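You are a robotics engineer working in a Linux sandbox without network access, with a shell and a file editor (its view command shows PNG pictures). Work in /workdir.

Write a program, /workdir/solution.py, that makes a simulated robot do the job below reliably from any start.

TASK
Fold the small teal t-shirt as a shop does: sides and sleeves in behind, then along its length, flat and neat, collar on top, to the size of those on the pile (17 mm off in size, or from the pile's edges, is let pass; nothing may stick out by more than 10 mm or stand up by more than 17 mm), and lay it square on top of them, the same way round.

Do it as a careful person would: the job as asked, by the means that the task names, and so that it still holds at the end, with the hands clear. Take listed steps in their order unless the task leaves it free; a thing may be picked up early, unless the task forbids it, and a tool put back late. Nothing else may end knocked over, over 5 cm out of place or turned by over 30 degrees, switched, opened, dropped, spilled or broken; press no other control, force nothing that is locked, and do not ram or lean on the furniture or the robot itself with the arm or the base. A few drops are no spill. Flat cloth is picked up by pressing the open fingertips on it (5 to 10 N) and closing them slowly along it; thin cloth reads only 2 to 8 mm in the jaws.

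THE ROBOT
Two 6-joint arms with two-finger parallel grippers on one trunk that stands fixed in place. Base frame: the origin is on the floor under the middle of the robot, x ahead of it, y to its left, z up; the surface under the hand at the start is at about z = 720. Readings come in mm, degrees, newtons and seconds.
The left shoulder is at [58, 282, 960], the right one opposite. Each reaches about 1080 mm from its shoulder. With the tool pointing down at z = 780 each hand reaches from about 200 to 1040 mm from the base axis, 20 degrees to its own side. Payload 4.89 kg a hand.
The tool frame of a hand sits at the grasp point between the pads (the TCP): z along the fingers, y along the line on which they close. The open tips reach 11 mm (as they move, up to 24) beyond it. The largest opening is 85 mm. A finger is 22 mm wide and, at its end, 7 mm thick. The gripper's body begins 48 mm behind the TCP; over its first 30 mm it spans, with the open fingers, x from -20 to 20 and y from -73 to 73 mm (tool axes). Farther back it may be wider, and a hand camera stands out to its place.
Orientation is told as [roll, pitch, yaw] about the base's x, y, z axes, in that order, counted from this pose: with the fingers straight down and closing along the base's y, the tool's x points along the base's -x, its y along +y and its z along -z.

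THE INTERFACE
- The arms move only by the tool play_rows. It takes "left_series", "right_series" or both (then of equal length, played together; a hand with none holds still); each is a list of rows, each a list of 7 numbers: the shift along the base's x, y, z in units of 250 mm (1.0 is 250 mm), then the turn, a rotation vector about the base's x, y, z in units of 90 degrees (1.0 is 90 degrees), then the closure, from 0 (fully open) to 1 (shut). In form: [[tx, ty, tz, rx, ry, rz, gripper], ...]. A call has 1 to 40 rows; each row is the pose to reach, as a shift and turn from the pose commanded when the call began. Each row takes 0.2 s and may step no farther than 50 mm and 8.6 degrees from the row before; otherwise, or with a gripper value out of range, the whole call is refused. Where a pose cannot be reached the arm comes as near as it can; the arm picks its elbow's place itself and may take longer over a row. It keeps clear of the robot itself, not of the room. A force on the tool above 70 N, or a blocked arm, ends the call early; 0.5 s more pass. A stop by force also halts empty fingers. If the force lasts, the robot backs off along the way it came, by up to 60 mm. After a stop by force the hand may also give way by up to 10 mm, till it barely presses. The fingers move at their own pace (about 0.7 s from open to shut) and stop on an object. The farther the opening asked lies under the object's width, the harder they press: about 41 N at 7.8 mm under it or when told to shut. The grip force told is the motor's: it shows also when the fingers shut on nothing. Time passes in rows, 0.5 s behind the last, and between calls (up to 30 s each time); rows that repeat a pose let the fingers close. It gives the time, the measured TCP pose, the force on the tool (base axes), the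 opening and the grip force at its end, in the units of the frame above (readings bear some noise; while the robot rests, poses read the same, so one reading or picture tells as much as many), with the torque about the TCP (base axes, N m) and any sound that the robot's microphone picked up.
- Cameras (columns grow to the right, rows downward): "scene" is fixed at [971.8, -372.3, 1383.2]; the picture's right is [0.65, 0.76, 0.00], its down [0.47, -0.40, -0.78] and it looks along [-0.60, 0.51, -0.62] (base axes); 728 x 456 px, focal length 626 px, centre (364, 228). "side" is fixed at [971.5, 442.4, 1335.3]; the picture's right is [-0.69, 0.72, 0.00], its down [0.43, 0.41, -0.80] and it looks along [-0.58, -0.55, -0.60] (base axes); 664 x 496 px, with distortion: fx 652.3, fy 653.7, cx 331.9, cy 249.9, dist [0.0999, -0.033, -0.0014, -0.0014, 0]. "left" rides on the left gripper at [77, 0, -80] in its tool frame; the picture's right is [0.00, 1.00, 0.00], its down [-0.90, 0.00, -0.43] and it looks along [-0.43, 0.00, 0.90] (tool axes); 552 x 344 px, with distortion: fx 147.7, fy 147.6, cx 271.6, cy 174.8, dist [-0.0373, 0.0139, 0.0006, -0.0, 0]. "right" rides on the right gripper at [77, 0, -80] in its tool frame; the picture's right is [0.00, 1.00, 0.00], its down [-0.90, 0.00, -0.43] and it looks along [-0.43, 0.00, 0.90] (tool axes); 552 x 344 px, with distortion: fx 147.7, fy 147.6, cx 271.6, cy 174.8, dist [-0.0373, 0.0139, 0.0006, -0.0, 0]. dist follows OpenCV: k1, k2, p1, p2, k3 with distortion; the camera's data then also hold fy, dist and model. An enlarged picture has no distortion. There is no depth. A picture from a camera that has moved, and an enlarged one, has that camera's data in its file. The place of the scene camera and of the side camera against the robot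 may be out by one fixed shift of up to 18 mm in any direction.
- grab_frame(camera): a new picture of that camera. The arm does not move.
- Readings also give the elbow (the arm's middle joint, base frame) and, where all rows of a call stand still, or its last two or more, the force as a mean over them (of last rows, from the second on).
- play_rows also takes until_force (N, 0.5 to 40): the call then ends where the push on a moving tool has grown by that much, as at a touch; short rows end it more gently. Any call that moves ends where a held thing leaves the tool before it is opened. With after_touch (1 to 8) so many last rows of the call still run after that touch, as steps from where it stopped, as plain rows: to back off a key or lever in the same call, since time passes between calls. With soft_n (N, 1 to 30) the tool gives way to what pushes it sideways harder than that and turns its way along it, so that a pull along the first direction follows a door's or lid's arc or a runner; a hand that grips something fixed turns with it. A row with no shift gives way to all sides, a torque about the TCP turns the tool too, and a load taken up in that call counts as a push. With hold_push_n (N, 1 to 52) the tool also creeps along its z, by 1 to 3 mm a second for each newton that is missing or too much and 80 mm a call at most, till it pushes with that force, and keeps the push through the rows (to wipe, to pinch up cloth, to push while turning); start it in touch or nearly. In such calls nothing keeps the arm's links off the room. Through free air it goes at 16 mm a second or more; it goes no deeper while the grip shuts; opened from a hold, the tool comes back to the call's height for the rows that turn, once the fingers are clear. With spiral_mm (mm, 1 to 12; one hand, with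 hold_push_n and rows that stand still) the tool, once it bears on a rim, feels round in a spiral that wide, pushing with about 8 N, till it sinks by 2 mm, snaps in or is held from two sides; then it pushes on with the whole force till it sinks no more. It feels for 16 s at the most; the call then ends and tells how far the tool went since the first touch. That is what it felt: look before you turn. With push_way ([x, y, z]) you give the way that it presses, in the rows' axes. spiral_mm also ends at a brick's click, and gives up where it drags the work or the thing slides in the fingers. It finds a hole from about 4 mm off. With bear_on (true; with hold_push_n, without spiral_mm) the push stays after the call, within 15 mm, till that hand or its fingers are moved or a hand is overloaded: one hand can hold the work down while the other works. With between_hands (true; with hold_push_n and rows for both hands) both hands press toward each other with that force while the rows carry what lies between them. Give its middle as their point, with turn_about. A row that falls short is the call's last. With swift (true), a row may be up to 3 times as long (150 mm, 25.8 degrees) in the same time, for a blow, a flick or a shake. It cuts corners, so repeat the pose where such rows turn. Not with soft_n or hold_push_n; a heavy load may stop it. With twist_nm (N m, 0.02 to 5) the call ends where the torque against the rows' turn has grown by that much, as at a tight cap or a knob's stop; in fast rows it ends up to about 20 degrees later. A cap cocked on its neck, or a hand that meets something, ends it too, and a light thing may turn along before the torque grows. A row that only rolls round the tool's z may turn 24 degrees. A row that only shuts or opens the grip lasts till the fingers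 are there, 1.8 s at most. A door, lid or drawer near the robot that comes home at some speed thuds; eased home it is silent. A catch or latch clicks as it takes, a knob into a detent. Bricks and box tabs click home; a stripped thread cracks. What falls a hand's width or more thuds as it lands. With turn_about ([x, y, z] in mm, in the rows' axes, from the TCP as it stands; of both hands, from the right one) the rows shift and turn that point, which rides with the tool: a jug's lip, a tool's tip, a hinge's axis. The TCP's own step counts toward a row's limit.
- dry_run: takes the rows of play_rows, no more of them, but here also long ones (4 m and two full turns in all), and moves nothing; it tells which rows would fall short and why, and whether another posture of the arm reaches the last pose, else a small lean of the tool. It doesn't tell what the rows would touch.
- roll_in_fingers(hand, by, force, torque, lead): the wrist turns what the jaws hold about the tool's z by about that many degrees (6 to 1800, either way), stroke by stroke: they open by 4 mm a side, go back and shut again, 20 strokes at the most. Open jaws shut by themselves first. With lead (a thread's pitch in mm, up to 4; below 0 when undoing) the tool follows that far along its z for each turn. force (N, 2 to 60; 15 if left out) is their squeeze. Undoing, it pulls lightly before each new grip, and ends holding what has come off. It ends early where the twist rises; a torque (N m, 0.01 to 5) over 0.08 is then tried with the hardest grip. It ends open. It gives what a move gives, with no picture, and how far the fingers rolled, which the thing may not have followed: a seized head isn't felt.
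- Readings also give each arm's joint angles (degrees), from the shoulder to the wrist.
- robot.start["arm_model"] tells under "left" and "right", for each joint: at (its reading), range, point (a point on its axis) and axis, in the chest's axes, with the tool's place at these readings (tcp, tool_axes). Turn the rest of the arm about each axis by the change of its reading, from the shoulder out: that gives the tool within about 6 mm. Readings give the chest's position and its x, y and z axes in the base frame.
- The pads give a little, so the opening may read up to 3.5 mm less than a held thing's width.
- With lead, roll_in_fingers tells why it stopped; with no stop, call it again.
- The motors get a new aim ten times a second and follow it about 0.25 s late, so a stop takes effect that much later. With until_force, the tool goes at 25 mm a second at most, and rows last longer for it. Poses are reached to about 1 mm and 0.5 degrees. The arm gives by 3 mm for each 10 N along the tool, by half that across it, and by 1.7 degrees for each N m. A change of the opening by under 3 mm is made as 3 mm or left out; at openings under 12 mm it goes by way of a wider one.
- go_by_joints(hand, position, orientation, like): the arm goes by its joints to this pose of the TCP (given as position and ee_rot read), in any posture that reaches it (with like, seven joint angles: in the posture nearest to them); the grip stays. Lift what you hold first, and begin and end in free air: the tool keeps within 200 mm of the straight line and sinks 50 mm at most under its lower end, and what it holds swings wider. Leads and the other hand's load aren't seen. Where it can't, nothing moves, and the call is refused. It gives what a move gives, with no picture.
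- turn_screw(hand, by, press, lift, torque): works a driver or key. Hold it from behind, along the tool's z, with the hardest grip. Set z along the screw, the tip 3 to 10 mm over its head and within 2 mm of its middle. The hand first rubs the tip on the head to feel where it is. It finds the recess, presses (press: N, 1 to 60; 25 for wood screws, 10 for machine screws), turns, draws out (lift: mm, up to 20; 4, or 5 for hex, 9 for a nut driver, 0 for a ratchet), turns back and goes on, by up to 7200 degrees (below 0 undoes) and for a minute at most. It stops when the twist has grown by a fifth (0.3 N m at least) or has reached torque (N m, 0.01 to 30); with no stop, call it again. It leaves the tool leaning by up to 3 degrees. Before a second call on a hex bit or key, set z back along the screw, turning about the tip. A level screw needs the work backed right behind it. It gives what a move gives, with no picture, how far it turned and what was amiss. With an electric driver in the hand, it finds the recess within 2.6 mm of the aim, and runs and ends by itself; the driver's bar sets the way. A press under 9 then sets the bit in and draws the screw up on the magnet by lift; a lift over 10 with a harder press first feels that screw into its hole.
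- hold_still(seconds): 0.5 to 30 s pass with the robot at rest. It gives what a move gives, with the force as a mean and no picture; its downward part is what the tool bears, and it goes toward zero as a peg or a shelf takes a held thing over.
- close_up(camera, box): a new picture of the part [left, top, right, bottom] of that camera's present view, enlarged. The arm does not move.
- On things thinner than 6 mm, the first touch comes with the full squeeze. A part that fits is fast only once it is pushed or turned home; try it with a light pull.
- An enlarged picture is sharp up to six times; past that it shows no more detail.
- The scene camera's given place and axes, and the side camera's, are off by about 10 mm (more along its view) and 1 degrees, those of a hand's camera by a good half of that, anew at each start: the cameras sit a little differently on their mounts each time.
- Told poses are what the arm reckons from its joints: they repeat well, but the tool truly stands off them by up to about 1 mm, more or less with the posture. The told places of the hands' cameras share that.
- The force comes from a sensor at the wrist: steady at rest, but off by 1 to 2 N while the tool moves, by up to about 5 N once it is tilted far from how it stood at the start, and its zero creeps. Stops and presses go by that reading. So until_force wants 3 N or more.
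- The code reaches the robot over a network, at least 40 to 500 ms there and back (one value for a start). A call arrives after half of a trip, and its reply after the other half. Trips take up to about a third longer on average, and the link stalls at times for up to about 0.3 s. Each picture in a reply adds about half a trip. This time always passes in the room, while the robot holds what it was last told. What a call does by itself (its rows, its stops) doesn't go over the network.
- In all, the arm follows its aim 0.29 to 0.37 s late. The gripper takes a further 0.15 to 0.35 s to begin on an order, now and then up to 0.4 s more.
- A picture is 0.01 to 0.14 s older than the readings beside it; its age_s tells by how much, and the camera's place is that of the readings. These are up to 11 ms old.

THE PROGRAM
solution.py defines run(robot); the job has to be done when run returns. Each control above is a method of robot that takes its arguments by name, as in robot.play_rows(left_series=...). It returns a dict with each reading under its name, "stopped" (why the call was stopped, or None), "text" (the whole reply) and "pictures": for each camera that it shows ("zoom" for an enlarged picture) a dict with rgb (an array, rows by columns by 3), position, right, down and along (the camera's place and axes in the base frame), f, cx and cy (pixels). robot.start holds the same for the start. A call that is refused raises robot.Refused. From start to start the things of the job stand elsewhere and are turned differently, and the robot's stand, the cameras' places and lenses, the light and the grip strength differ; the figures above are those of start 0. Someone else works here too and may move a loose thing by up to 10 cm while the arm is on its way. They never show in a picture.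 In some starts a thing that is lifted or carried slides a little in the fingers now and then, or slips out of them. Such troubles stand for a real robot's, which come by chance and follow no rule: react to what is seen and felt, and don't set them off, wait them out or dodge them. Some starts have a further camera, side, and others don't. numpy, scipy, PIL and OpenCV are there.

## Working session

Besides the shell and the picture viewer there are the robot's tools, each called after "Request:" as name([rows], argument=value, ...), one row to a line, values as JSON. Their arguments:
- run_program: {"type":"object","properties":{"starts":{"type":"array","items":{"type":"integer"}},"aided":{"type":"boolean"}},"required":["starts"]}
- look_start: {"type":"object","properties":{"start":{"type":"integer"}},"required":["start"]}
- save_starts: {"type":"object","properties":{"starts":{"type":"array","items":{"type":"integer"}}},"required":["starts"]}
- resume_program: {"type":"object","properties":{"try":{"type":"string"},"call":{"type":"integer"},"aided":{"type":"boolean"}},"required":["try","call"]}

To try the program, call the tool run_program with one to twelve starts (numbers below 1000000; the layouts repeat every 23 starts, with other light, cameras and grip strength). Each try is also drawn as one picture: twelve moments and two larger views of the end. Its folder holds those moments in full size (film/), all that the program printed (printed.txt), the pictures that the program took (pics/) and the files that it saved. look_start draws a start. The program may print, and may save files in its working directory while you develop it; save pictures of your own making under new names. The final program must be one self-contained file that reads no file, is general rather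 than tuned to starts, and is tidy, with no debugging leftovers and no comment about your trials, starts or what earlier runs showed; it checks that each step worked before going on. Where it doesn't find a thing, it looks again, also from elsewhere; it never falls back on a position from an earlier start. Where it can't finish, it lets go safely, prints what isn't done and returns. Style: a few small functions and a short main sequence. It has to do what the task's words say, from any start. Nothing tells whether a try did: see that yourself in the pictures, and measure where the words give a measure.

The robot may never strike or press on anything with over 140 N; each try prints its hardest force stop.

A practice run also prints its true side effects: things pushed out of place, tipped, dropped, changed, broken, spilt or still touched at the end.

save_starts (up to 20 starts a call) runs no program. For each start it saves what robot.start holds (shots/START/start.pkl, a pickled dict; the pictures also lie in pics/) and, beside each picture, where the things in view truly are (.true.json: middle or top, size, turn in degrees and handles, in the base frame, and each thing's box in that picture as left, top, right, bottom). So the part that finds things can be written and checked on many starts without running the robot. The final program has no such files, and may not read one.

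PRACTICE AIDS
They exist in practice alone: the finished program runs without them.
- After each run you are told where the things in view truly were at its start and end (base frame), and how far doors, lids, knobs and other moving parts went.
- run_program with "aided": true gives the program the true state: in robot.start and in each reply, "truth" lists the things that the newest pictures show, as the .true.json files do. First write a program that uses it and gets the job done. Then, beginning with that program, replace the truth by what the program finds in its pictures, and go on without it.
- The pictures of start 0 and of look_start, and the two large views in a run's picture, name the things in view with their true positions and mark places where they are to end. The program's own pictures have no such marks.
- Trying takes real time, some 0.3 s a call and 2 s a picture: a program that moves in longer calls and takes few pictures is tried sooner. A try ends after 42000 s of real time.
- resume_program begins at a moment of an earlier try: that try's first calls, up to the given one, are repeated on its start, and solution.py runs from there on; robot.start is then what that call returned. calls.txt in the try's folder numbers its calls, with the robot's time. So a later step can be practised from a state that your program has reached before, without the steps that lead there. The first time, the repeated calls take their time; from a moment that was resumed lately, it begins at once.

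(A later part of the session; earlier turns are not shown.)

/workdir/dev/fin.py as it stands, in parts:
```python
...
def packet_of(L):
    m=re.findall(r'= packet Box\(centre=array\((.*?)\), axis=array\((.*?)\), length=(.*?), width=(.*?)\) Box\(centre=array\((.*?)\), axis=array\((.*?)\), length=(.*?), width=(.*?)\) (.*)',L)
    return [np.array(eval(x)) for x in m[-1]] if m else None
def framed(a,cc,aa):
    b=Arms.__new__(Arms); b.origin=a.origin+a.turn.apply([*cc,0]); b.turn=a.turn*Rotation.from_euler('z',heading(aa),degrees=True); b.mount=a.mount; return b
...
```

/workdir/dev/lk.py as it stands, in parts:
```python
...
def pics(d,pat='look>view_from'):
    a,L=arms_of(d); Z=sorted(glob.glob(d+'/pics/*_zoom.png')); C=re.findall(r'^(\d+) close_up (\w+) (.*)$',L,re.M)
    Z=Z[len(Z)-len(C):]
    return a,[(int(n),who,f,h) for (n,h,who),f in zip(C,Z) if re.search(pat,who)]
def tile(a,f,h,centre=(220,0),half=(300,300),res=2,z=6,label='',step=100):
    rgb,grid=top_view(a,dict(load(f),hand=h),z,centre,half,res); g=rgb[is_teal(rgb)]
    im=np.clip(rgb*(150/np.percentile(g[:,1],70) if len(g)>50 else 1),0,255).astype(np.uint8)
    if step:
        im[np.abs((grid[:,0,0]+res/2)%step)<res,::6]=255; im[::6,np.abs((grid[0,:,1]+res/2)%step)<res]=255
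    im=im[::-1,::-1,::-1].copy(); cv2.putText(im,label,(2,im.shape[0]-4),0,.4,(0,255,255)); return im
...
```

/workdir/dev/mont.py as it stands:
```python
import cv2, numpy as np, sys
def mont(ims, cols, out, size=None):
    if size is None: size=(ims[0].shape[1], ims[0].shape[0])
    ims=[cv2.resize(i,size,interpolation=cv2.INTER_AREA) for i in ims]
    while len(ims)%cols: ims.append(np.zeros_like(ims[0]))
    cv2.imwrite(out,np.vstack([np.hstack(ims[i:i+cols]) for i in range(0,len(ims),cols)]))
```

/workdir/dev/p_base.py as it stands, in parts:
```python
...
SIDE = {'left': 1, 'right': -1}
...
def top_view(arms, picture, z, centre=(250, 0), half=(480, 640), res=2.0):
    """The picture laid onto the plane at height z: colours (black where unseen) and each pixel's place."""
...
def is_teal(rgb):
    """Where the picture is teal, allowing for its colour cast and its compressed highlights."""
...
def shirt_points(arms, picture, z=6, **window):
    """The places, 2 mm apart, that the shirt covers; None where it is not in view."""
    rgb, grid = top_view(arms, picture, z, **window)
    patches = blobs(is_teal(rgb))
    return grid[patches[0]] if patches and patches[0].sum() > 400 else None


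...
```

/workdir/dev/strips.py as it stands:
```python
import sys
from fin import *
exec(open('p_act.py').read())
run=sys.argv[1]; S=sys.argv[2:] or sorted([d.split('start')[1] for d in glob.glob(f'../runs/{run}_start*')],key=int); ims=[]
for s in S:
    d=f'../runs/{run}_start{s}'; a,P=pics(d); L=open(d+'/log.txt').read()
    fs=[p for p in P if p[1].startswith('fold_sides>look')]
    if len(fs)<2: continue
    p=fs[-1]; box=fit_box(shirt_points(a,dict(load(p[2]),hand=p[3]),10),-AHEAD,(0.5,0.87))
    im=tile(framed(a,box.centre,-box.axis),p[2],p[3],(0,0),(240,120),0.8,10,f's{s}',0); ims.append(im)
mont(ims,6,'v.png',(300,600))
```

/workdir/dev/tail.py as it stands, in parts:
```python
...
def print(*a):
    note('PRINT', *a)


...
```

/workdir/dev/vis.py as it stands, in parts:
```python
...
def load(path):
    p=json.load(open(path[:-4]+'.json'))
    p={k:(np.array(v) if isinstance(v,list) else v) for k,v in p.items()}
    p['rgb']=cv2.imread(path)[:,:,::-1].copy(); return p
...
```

View /workdir/dev/v.png

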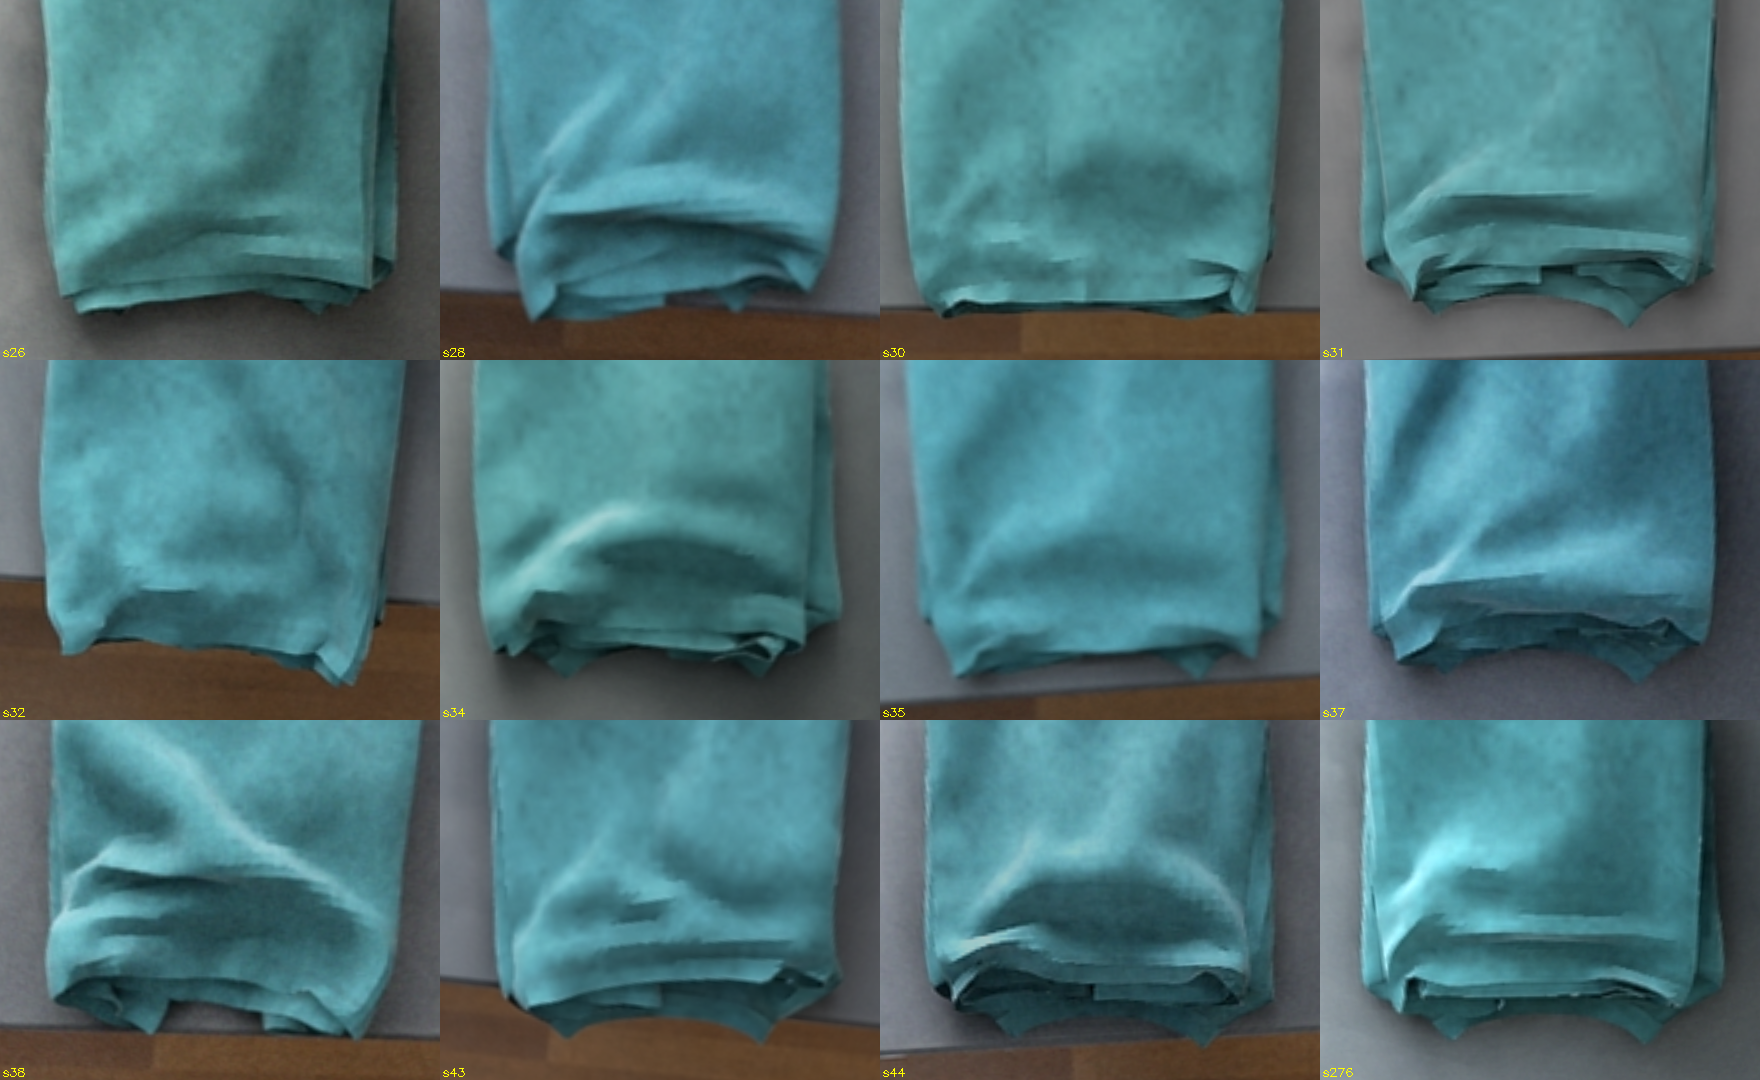

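```bash
cd /workdir/dev; python3 fin.py 022 37 44 26 43 30 35; for s in 37 44 26 43 35 31; do echo == $s; grep "= packet\|stack>" ../runs/022_start$s/log.txt | grep -v close_up | cut -c1-330; done
```

```text
== 37
   = packet Box(centre=array([152.3159015 , -19.60377229]), axis=array([0.99978968, 0.0205084 ]), length=np.float64(218.4961777257157), width=np.float64(172.12814977257568)) Box(centre=array([ 189.49245076, -402.63040534]), axis=array([0.98313538, 0.18287928]), length=np.float64(227.67126262933348), width=np.float64(185.68832623
112 [6029s t=262.7] stack>stack>pinch>approach l[251 43 109 -89 -9 -23] F[0.3 -0.5 0.6] w40.3 r[254 -90 110 91 -9 -13] F[0.3 0.2 0.4] w39.9  
115 [6074s t=265.7] stack>stack>pinch l[225 41 4 -89 -8 -23] F[2.4 -0.9 12.6] w41.9 r[252 -90 3 91 -9 -13] F[-0.2 -0.1 7.7] w39.9  
116 [6220s t=268.6] stack>stack>pinch l[223 41 16 -89 -8 -23] F[0.8 -1.1 0.2] w7.9 r[251 -90 17 91 -9 -13] F[0.0 1.0 0.9] w5.6  
117 [6378s t=271.7] stack>stack l[179 40 308 -89 0 -23] F[0.2 -1.6 0.1] w7.9 r[183 -91 334 91 0 -13] F[0.7 0.9 -0.5] w5.6  
118 [6758s t=279.3] stack>stack l[107 -358 81 -89 46 -17] F[-2.5 -0.9 3.7] w7.3 r[107 -491 83 96 37 -7] F[3.8 0.0 -1.0] w5.6  
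121 [6953s t=282.7] stack>stack>let_go l[73 -364 152 -89 40 -17] F[-3.0 0.2 1.9] w26.4 r[73 -498 153 96 31 -7] F[3.5 -1.3 -0.7] w26.4  
== 44
   = packet Box(centre=array([113.74456461,  14.82845475]), axis=array([ 0.99805259, -0.06237816]), length=np.float64(218.44989437447967), width=np.float64(174.53829671515143)) Box(centre=array([ 265.24195018, -375.87430241]), axis=array([0.99986777, 0.01626156]), length=np.float64(227.23977028515904), width=np.float64(186.07430
112 [5404s t=233.5] stack>stack>pinch>approach l[218 72 109 -94 -9 -4] F[0.8 -0.1 0.3] w40.4 r[210 -54 109 86 -9 6] F[0.5 -0.6 0.0] w40.4  
115 [5455s t=235.6] stack>stack>pinch l[199 73 3 -94 -9 -4] F[2.1 -0.9 10.9] w42.0 r[206 -54 2 86 -9 6] F[-0.2 -1.0 8.7] w41.2  
116 [5635s t=238.3] stack>stack>pinch l[198 73 15 -94 -9 -4] F[1.0 -1.1 0.2] w7.6 r[205 -54 16 86 -9 6] F[0.1 0.6 0.0] w7.2  
117 [5852s t=241.2] stack>stack l[147 76 314 -94 0 -5] F[0.1 -1.2 -0.3] w7.6 r[138 -50 329 87 0 5] F[0.9 0.7 -1.1] w7.2  
118 [6219s t=249.1] stack>stack l[187 -314 82 -91 45 -5] F[-2.1 -0.6 1.3] w7.6 r[173 -440 82 93 45 6] F[0.9 0.3 -1.0] w6.8  
121 [6341s t=251.7] stack>stack>let_go l[153 -314 151 -91 45 -5] F[-2.7 -0.1 -0.4] w26.4 r[139 -441 151 93 45 6] F[0.6 -1.2 -1.7] w25.6  
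== 26
   = packet Box(centre=array([161.40184221,  15.9199406 ]), axis=array([ 0.99944491, -0.03331485]), length=np.float64(215.20811851613885), width=np.float64(176.23657535232093)) Box(centre=array([ 204.51251647, -390.95348435]), axis=array([ 0.99852111, -0.05436536]), length=np.float64(226.4097392569613), width=np.float64(186.5008
136 [6863s t=318.7] stack>stack>pinch>approach l[262 72 110 -92 -9 -14] F[-0.4 -0.2 0.7] w39.9 r[259 -56 109 88 -9 -4] F[0.2 0.9 0.3] w39.9  
139 [6954s t=321.3] stack>stack>pinch l[252 73 2 -92 -9 -14] F[-1.1 -1.2 7.6] w40.3 r[253 -56 2 88 -9 -4] F[-0.6 -0.1 7.1] w39.9  
140 [7095s t=323.6] stack>stack>pinch l[251 73 16 -92 -9 -14] F[-0.4 -1.3 0.3] w6.8 r[252 -56 16 88 -9 -4] F[0.0 2.1 -0.5] w6.5  
141 [7207s t=326.7] stack>stack l[192 75 324 -92 -1 -14] F[-0.4 -1.5 0.3] w6.8 r[189 -54 326 88 0 -4] F[1.2 1.4 -0.7] w6.5  
142 [7467s t=334.3] stack>stack l[126 -327 86 -99 43 -18] F[1.6 -1.4 2.2] w6.8 r[117 -455 85 85 45 -7] F[3.3 -1.2 0.7] w6.5  
145 [7550s t=337.1] stack>stack>let_go l[91 -325 155 -99 43 -18] F[0.5 -0.9 2.2] w25.5 r[83 -454 155 85 45 -7] F[3.4 -0.8 0.0] w25.8  
== 43
   = packet Box(centre=array([ 93.60889046, -45.02482852]), axis=array([0.99459335, 0.10384641]), length=np.float64(214.33833031687752), width=np.float64(170.96020542327713)) Box(centre=array([ 232.22113947, -352.11631945]), axis=array([ 0.98149057, -0.19151048]), length=np.float64(226.03403055810125), width=np.float64(185.71077
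123 [6060s t=260.8] stack>stack>pinch>approach l[186 29 110 -84 -9 -6] F[0.2 -0.3 0.1] w40.5 r[199 -99 109 96 -9 4] F[-0.3 -0.8 0.3] w40.5  
126 [6099s t=262.8] stack>stack>pinch l[184 29 3 -84 -9 -6] F[-0.2 -0.3 6.5] w40.8 r[194 -98 2 96 -9 4] F[-0.7 -0.4 6.2] w40.8  
127 [6201s t=264.7] stack>stack>pinch l[183 29 16 -84 -9 -6] F[0.3 -1.0 0.4] w6.5 r[194 -99 16 96 -9 4] F[-0.5 0.3 0.6] w6.5  
128 [6330s t=267.7] stack>stack l[116 22 325 -84 0 -5] F[0.5 -0.7 -0.8] w6.5 r[130 -105 321 96 -1 5] F[-0.2 0.3 -0.8] w6.5  
129 [6654s t=274.9] stack>stack l[162 -273 83 -103 43 -14] F[-0.3 -1.3 -1.2] w6.1 r[141 -399 83 81 45 -3] F[-0.5 2.3 -2.9] w6.1  
132 [6721s t=277.0] stack>stack>let_go l[129 -267 152 -103 43 -14] F[-0.8 -0.7 -1.7] w25.8 r[108 -393 153 81 45 -3] F[-0.5 1.6 -3.1] w25.8  
== 35
   = packet Box(centre=array([118.89093051, -37.79740142]), axis=array([ 0.99766829, -0.06824941]), length=np.float64(217.0518124912648), width=np.float64(178.68080702265704)) Box(centre=array([ 269.76385713, -410.86300508]), axis=array([0.96623487, 0.25766293]), length=np.float64(227.6594725049988), width=np.float64(188.0448876
112 [5871s t=254.5] stack>stack>pinch>approach l[223 16 108 -94 -11 -19] F[1.4 0.5 0.1] w40.7 r[213 -115 109 86 -10 -9] F[-1.2 -1.3 -0.1] w39.7  
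115 [5924s t=257.1] stack>stack>pinch l[215 16 3 -94 -10 -19] F[0.2 -0.8 10.7] w41.6 r[212 -116 3 86 -10 -9] F[-1.4 -1.6 8.0] w39.9  
116 [6034s t=259.2] stack>stack>pinch l[213 17 15 -94 -10 -19] F[1.0 -0.2 1.2] w6.7 r[213 -115 16 86 -10 -9] F[-1.3 0.0 0.7] w6.3  
117 [6154s t=262.3] stack>stack l[152 21 317 -94 -2 -20] F[1.1 -0.1 -0.1] w6.7 r[143 -111 326 86 -1 -10] F[-0.2 0.6 -0.5] w6.3  
118 [6606s t=271.0] stack>stack l[177 -373 81 -83 47 -10] F[0.4 3.0 -1.0] w6.1 r[202 -502 82 100 57 3] F[1.9 4.4 -0.3] w6.3  
120 [6695s t=273.8] stack>stack>let_go l[143 -381 151 -83 47 -10] F[0.7 3.2 -1.4] w26.0 r[169 -511 152 100 57 3] F[2.1 4.6 -0.2] w26.5  
== 31
   = packet Box(centre=array([131.24502264, -33.70178342]), axis=array([ 0.99926126, -0.03843083]), length=np.float64(219.5056464475021), width=np.float64(176.33135935623557)) Box(centre=array([ 300.42998924, -397.65529717]), axis=array([0.99315061, 0.11684119]), length=np.float64(228.12878668218698), width=np.float64(187.598689
112 [5305s t=232.9] stack>stack>pinch>approach l[235 22 109 -92 -9 -13] F[0.5 0.3 0.5] w40.5 r[229 -106 110 88 -9 -4] F[0.1 -0.9 -0.3] w40.5  
115 [5345s t=234.9] stack>stack>pinch l[233 22 3 -92 -9 -13] F[0.0 -0.6 9.6] w40.8 r[229 -105 3 88 -9 -4] F[-0.5 -0.2 7.3] w40.8  
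116 [5457s t=236.9] stack>stack>pinch l[232 23 16 -93 -9 -13] F[0.4 -0.4 0.4] w7.2 r[229 -106 17 88 -9 -4] F[0.8 1.1 0.6] w6.9  
117 [5660s t=239.8] stack>stack l[163 25 321 -92 -1 -14] F[0.3 -1.3 0.0] w6.9 r[158 -103 323 88 0 -4] F[0.8 0.7 -0.3] w6.9  
118 [6058s t=247.4] stack>stack l[210 -348 81 -89 46 -10] F[-0.3 -5.1 -0.1] w6.3 r[223 -475 82 95 45 1] F[1.6 2.5 0.4] w6.3  
121 [6148s t=249.9] stack>stack>let_go l[176 -352 151 -89 42 -10] F[-0.5 -4.1 -0.1] w26.4 r[189 -479 151 95 42 1] F[1.6 2.9 0.1] w26.4  
```

View /workdir/dev/v.png

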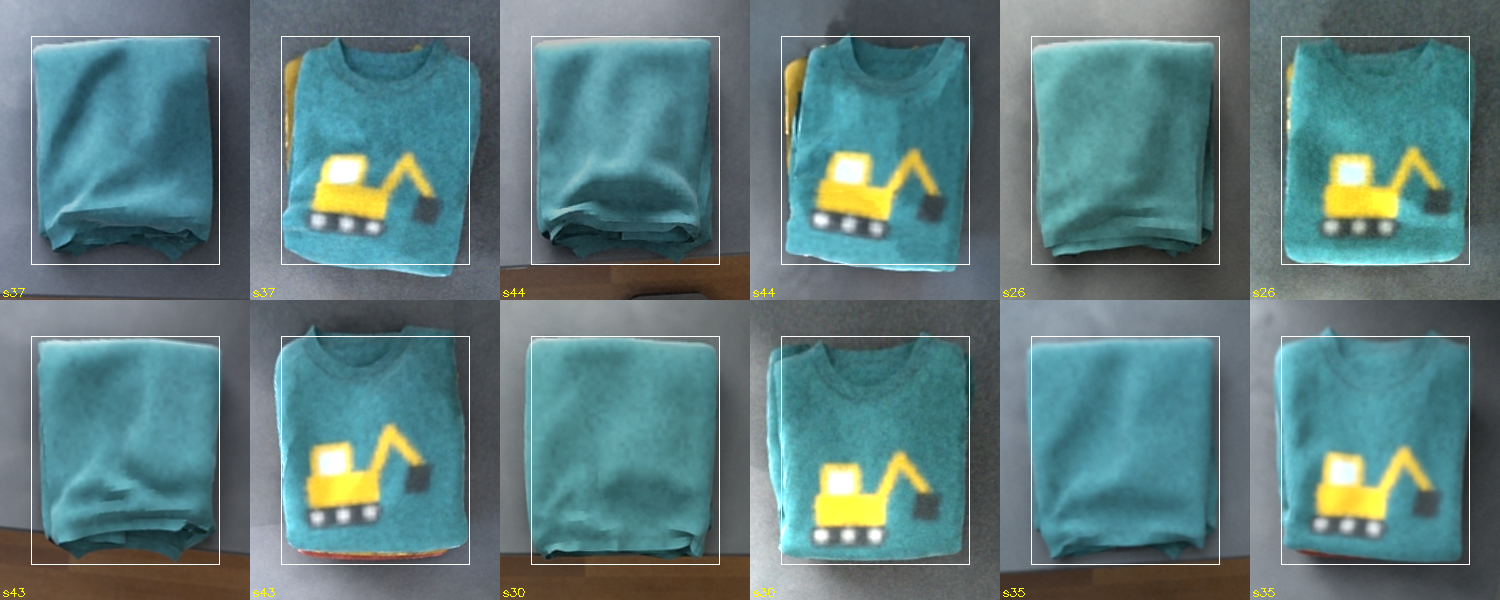

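```bash
cd /workdir/dev; cat lk.py | head -40; cat > cr.py <<'P'
import sys
from fin import *
exec(open('p_act.py').read())
ims=[]
for run in sys.argv[1].split(','):
  for s in sorted([d.split('start')[1] for d in glob.glob(f'../runs/{run}_start*')],key=int):
    d=f'../runs/{run}_start{s}'; a,P=pics(d); L=open(d+'/log.txt').read(); m=packet_of(L)
    if not m: continue
    c,ax,ln=m[:3]; b=framed(a,c+ax*ln/2,ax); out=f'{run} s{s:4}'
    for p in [p for p in P if 'stack>pinch' in p[1]][:2]:
        y=66*SIDE[p[3]]; pic=dict(load(p[2]),hand=p[3])
        pts=shirt_points(b,pic,6,centre=(0,y),half=(70,70),res=1.0)
        out+=' | %s'%p[3][0]+' '.join('%4d'%pts[abs(pts[:,1]-y-k*SIDE[p[3]])<2][:,0].max(initial=-99) for k in(-60,-40,-20,0,10))
        if s in sys.argv[2:]:
            im=tile(b,p[2],p[3],(-10,y),(50,70),0.4,6,f's{s} {p[3]}',0); rgb,g=top_view(b,pic,6,(-10,y),(50,70),0.4); mk=is_teal(rgb)[::-1,::-1].astype(np.uint8)
            cv2.drawContours(im,cv2.findContours(np.ascontiguousarray(mk),cv2.RETR_LIST,cv2.CHAIN_APPROX_NONE)[0],-1,(0,0,255),1); cv2.line(im,(0,100),(350,100),(255,255,255),1); ims.append(im)
    print(out)
mont(ims,4,'v.png',(350,250))
P
python3 cr.py 020,022 37 44 26 35 31 28
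```

```text
import sys,re,glob,json,os
from p_base import *
from vis import load
from mont import mont
import pickle
def arms_of(d):
    L=open(d+'/log.txt').read(); o,ang,m=json.loads(re.findall(r'FRAME (.*)',L)[-1])
    a=Arms.__new__(Arms); a.origin=np.array(o); a.turn=Rotation.from_euler('z',ang,degrees=True); a.mount={h:np.array(v) for h,v in m.items()}
    return a,L
def pics(d,pat='look>view_from'):
    a,L=arms_of(d); Z=sorted(glob.glob(d+'/pics/*_zoom.png')); C=re.findall(r'^(\d+) close_up (\w+) (.*)$',L,re.M)
    Z=Z[len(Z)-len(C):]
    return a,[(int(n),who,f,h) for (n,h,who),f in zip(C,Z) if re.search(pat,who)]
def tile(a,f,h,centre=(220,0),half=(300,300),res=2,z=6,label='',step=100):
    rgb,grid=top_view(a,dict(load(f),hand=h),z,centre,half,res); g=rgb[is_teal(rgb)]
    im=np.clip(rgb*(150/np.percentile(g[:,1],70) if len(g)>50 else 1),0,255).astype(np.uint8)
    if step:
        im[np.abs((grid[:,0,0]+res/2)%step)<res,::6]=255; im[::6,np.abs((grid[0,:,1]+res/2)%step)<res]=255
    im=im[::-1,::-1,::-1].copy(); cv2.putText(im,label,(2,im.shape[0]-4),0,.4,(0,255,255)); return im
if __name__=='__main__':
    run=sys.argv[1]; idx=[int(i) for i in sys.argv[2].split(',')]; res=float(sys.argv[3]); cols=int(sys.argv[4]); S=sys.argv[5:] or sorted([d.split('start')[1] for d in glob.glob(f'../runs/{run}_start*')],key=int)
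    ims=[]
    for s in S:
        a,P=pics(f'../runs/{run}_start{s}')
        for i in idx:
            ims.append(tile(a,P[i][2],P[i][3],res=res,label=f's{s} #{P[i][0]}') if -len(P)<=i<len(P) else np.zeros((10,10,3),np.uint8))
    mont(ims,cols,'v.png',(int(600/res),)*2)
020 s1   
020 s2   
020 s4   
020 s6   
020 s9   
020 s11  
020 s13  
020 s15  
020 s17  
020 s19  
020 s22  
022 s26  
022 s28  
022 s30  
022 s31  
022 s32  
022 s34  
022 s35  
022 s37  
022 s38  
022 s43  
022 s44  
022 s276 Traceback (most recent call last):
  File "/workdir/dev/cr.py", line 18, in <module>
    mont(ims,4,'v.png',(350,250))
    ~~~~^^^^^^^^^^^^^^^^^^^^^^^^^
  File "/workdir/dev/mont.py", line 6, in mont
    cv2.imwrite(out,np.vstack([np.hstack(ims[i:i+cols]) for i in range(0,len(ims),cols)]))
                    ~~~~~~~~~^^^^^^^^^^^^^^^^^^^^^^^^^^^^^^^^^^^^^^^^^^^^^^^^^^^^^^^^^^^^
    return _nx.concatenate(arrs, 0, dtype=dtype, casting=casting)
           ~~~~~~~~~~~~~~~^^^^^^^^^^^^^^^^^^^^^^^^^^^^^^^^^^^^^^^
ValueError: need at least one array to concatenate
```

View /workdir/dev/v.png

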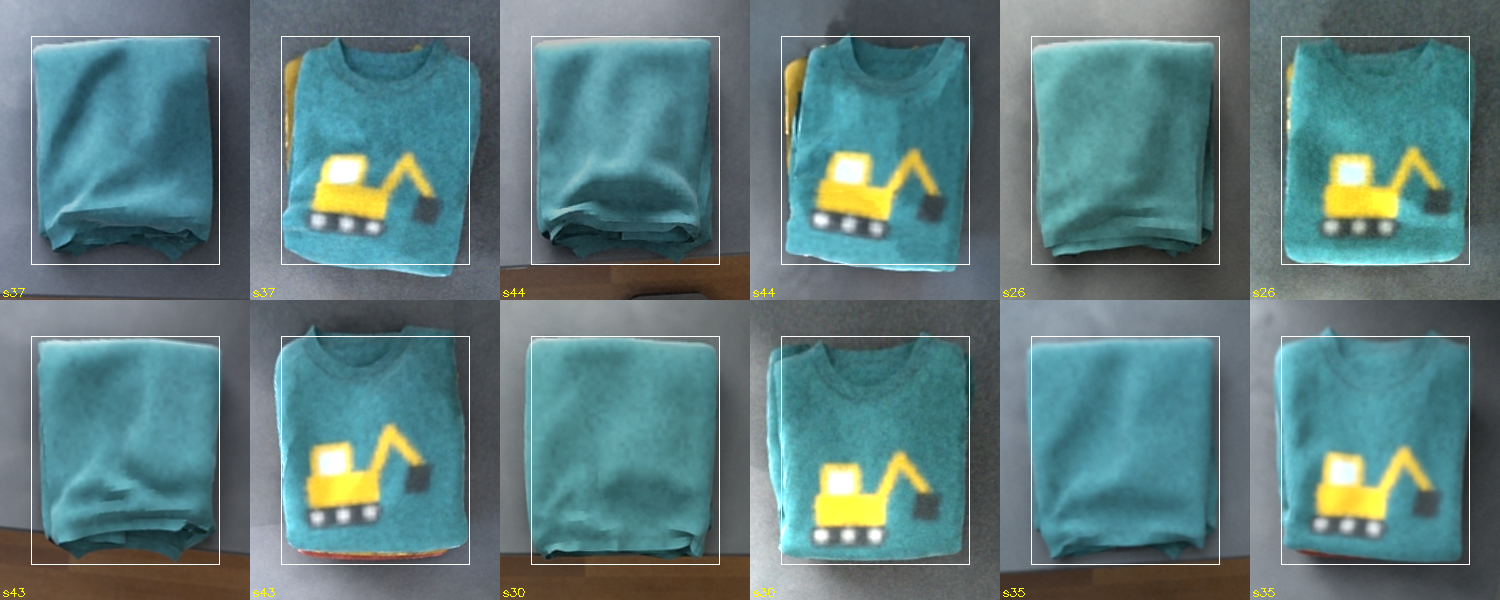

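```bash
cd /workdir/dev; sed -i "s/a,P=pics(d); L=open/a,P=pics(d,'seen_closely'); L=open/" cr.py; python3 cr.py 020,022 37 44 26 35 31 28
```

```text
020 s1    | l  -3   -5   -6   -7   -7 | r -99   -1   -4   -4   -4
020 s2    | l  -4   -4   -4   -5   -6 | r  -5   -7   -9  -10  -12
020 s4    | l  -9  -10  -10   -6   -6 | r  -2   -2   -3   -3   -2
020 s6    | l   1   -1   -4   -6   -6 | r  -1   -1   -1    0    0
020 s9    | l  -3   -4  -11  -10  -10 | r -99   -6   -7   -9   -8
020 s11   | l  -5   -6   -7   -8   -8 | r  -3   -4   -4   -5   -4
020 s13   | l  -2   -2   -3   -4   -4 | r -99   -2   -3   -4   -4
020 s15   | l -13  -15  -17  -12   -7 | r -53   -5   -5   -4   -3
020 s17   | l  -6   -7   -8   -9  -10 | r  -6   -6   -6   -5   -5
020 s19   | l  -5   -3   -4   -2   -4 | r  -3   -5   -7   -7   -7
020 s22   | l  -5   -5   -6   -6   -7 | r  -3   -3   -3   -3   -3
022 s26   | l  -6   -8   -9  -10  -12 | r  -5   -5   -6   -7   -6
022 s28   | l  -4   -4   -6   -8   -8 | r  -4   -4   -5   -5   -7
022 s30   | l  -7   -7   -6   -5   -4 | r  -5   -6   -7   -9  -10
022 s31   | l  -2   -2   -2   -3   -3 | r  -2   -2   -2   -1   -1
022 s32   | l  -4   -4   -3   -4   -7 | r -99   -7   -9  -11  -12
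022 s34   | l -12  -13  -13  -10   -6 | r  -9   -6   -7   -4   -3
022 s35   | l  -3   -5   -7   -9   -9 | r -99   -2   -2   -1   -2
022 s37   | l -11  -20  -27  -29  -21 | r -99  -18   -5   -3   -3
022 s38   | l  -5   -4   -2   -7  -17 | r -10  -12  -15  -17  -18
022 s43   | l  -2   -3   -2   -2   -1 | r  -2   -2   -3   -5   -6
022 s44   | l -11  -13  -17  -20  -23 | r  -5   -4   -4   -5   -5
022 s276  | l  -5   -7   -7   -7   -6 | r  -6   -3   -4   -3   -2
```

View /workdir/dev/v.png

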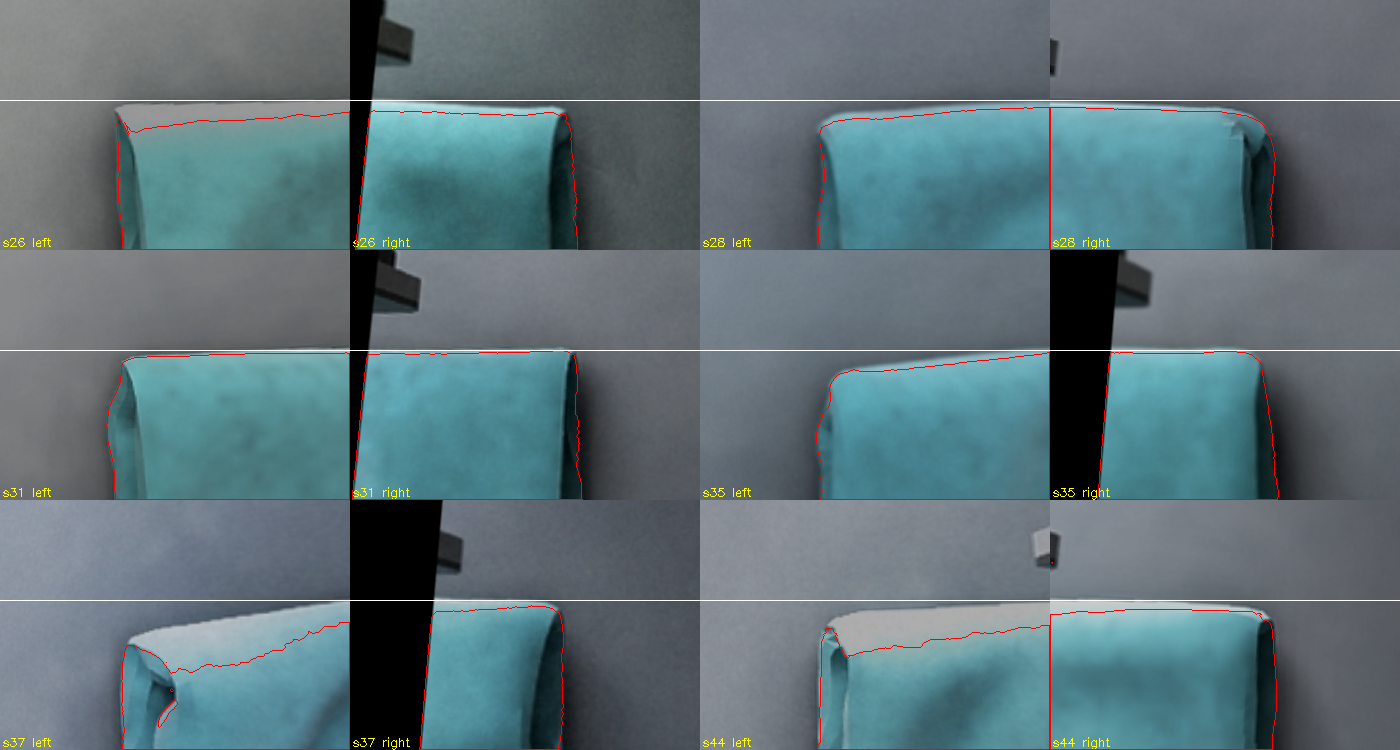

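```bash
cd /workdir/dev; python3 strips.py 022
```

```text
Traceback (most recent call last):
  File "/workdir/dev/strips.py", line 11, in <module>
    mont(ims,6,'v.png',(300,600))
    ~~~~^^^^^^^^^^^^^^^^^^^^^^^^^
  File "/workdir/dev/mont.py", line 6, in mont
    cv2.imwrite(out,np.vstack([np.hstack(ims[i:i+cols]) for i in range(0,len(ims),cols)]))
                    ~~~~~~~~~^^^^^^^^^^^^^^^^^^^^^^^^^^^^^^^^^^^^^^^^^^^^^^^^^^^^^^^^^^^^
ValueError: need at least one array to concatenate
```

View /workdir/dev/v.png

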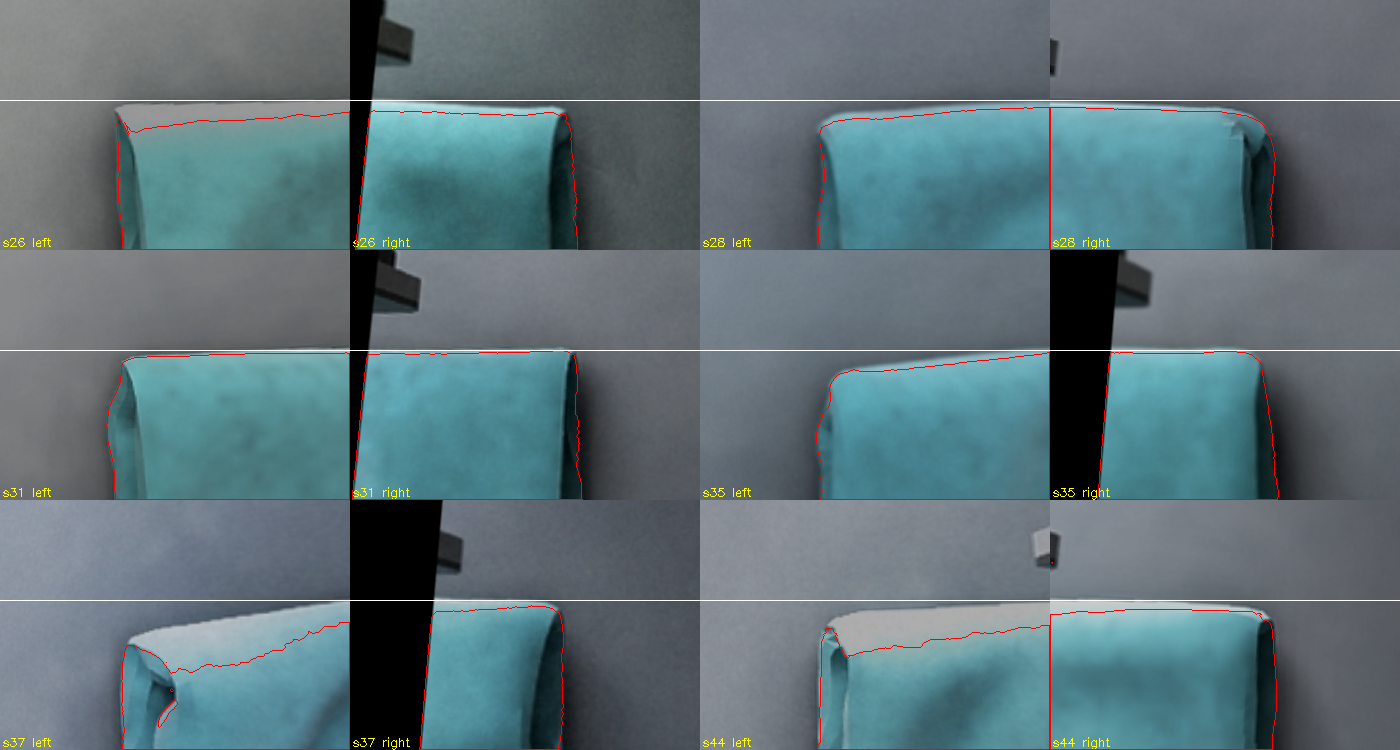

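```bash
cd /workdir/dev; grep -h close_up ../runs/022_start30/log.txt | awk '{print $4}' | uniq -c | tail -22; sed -i "s/p\[1\].startswith('fold_sides>look')/'fold_sides>look' in p[1]/" strips.py; python3 strips.py 022
```

```text
      1 spread>open_up>pinch>seen_closely
      1 fold>spread>look>view_from
      1 spread>turn_by_hem>pinch>seen_closely
      1 fold>spread>turn_by_hem>view_from
      1 spread>turn_by_hem>pinch>seen_closely
      1 fold>spread>look>view_from
      1 fold_side>fold_side>pinch>seen_closely
      1 fold_sides>fold_side>fold_side>look>view_from
      1 fold_side>fold_side>pinch>seen_closely
      1 fold>fold_sides>look>view_from
      1 fold_side>fold_side>pinch>seen_closely
      1 fold_sides>fold_side>fold_side>look>view_from
      1 fold_side>fold_side>pinch>seen_closely
      1 fold>fold_sides>look>view_from
      2 fold>fold_length>pinch>seen_closely
      1 fold>fold_length>look>view_from
      1 bring_in_reach>look_at_pile>view_from
      2 stack>stack>pinch>seen_closely
      2 stack>stack>_zoom
      3 pat>_stereo>view_from
      2 _run_code>pat>_zoom
      1 check_result>look>view_from
```

View /workdir/dev/v.png

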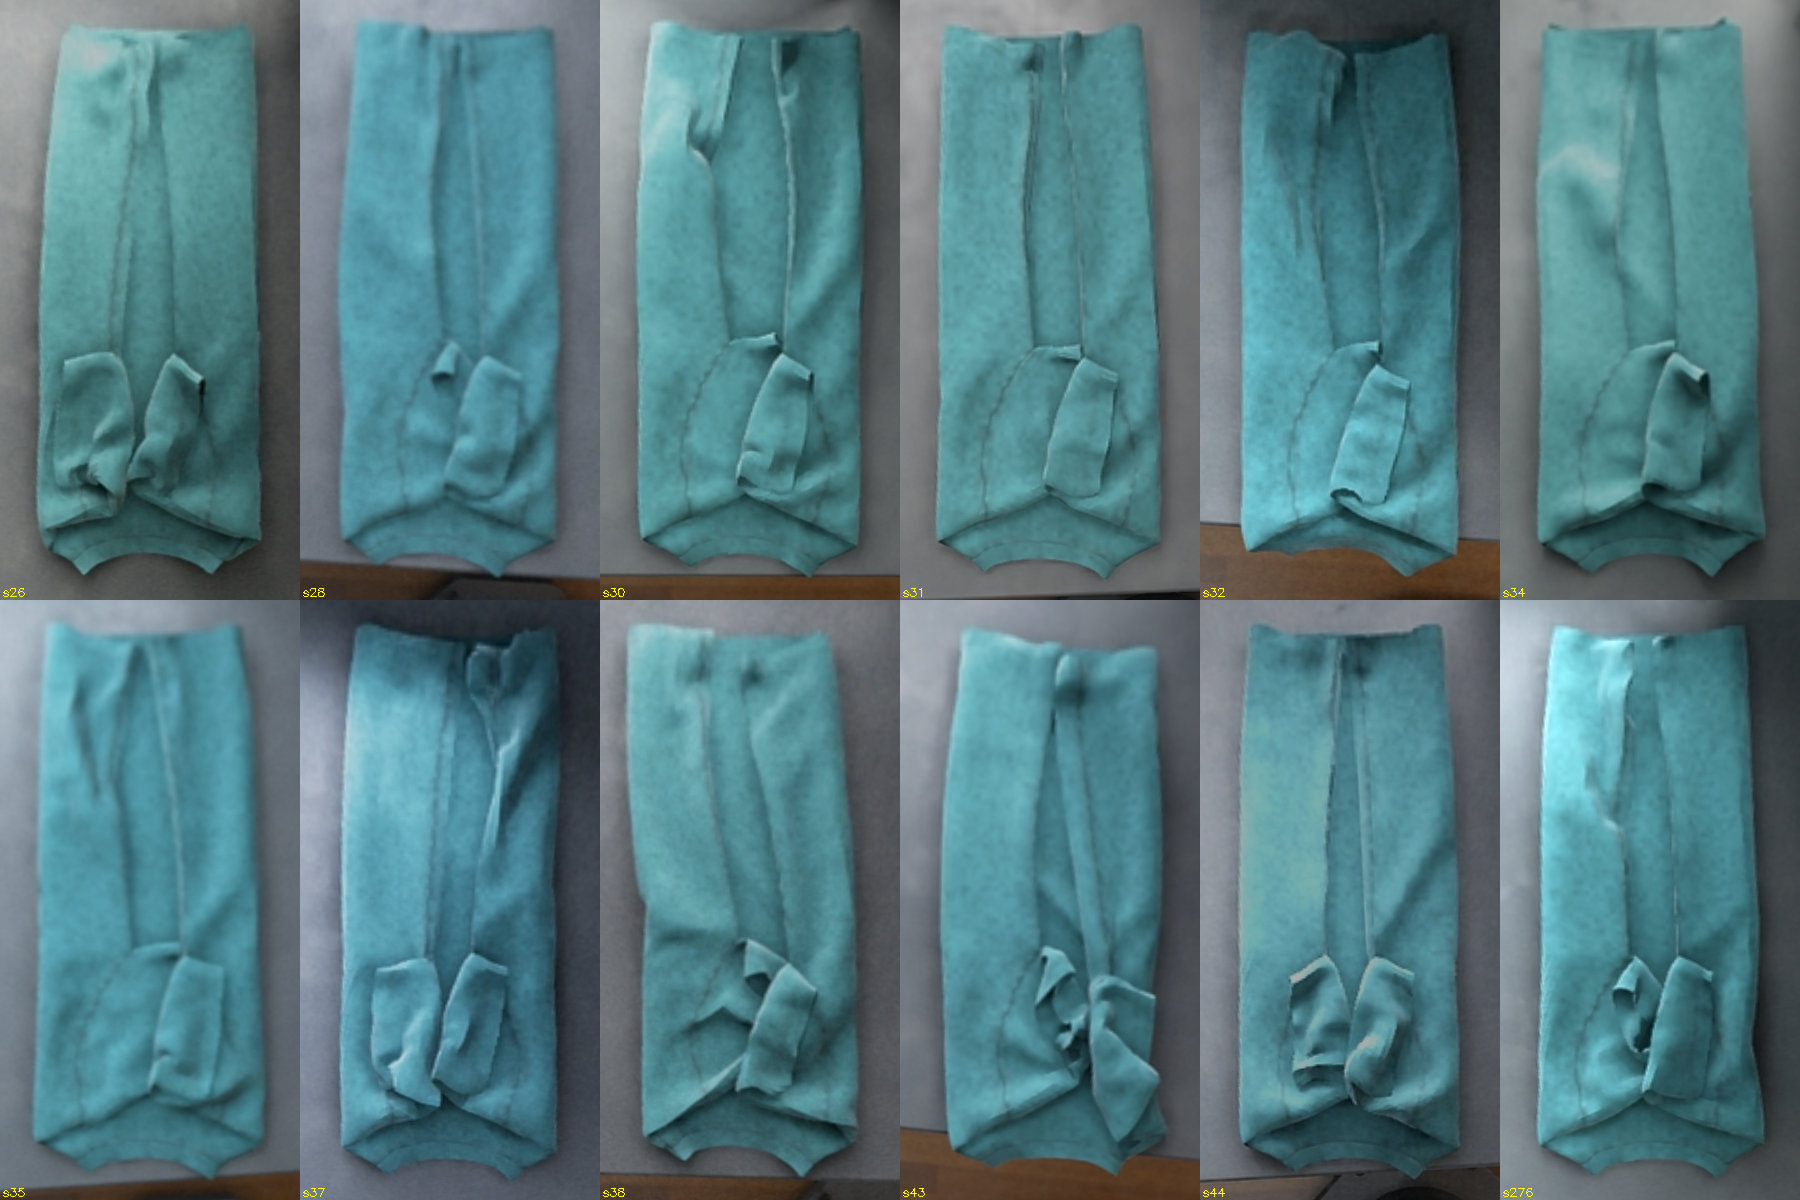

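```bash
cd /workdir/dev; python3 - <<'P'
from fin import *
ims=[]
for s in ('43','26','38'):
    a,P=pics(f'../runs/022_start{s}'); P=[p for p in P if 'spread>look' in p[1] or 'fold_side' in p[1]]
    print(s,[(p[0],p[1][-28:]) for p in P])
    Q=P[-7:] if len(P)>=7 else P
    ims+=[tile(a,p[2],p[3],(210,-20),(270,270),2,6,f's{s} #{p[0]}',0) for p in Q]+[np.zeros((10,10,3),np.uint8)]*(7-len(Q))
mont(ims,7,'v.png',(270,270))
P
```

```text
43 [(20, 'fold>spread>look>view_from'), (41, 'fold>spread>look>view_from'), (60, 'fold>spread>look>view_from'), (72, 'fold>spread>look>view_from'), (80, 'ide>fold_side>look>view_from'), (92, 'ld>fold_sides>look>view_from'), (100, 'ide>fold_side>look>view_from'), (111, 'ld>fold_sides>look>view_from')]
26 [(20, 'fold>spread>look>view_from'), (41, 'fold>spread>look>view_from'), (60, 'fold>spread>look>view_from'), (72, 'fold>spread>look>view_from'), (84, 'fold>spread>look>view_from'), (92, 'ide>fold_side>look>view_from'), (104, 'ld>fold_sides>look>view_from'), (112, 'ide>fold_side>look>view_from'), (124, 'ld>fold_sides>look>view_from')]
38 [(20, 'fold>spread>look>view_from'), (41, 'fold>spread>look>view_from'), (60, 'fold>spread>look>view_from'), (68, 'ide>fold_side>look>view_from'), (80, 'ld>fold_sides>look>view_from'), (88, 'ide>fold_side>look>view_from'), (100, 'ld>fold_sides>look>view_from')]
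```

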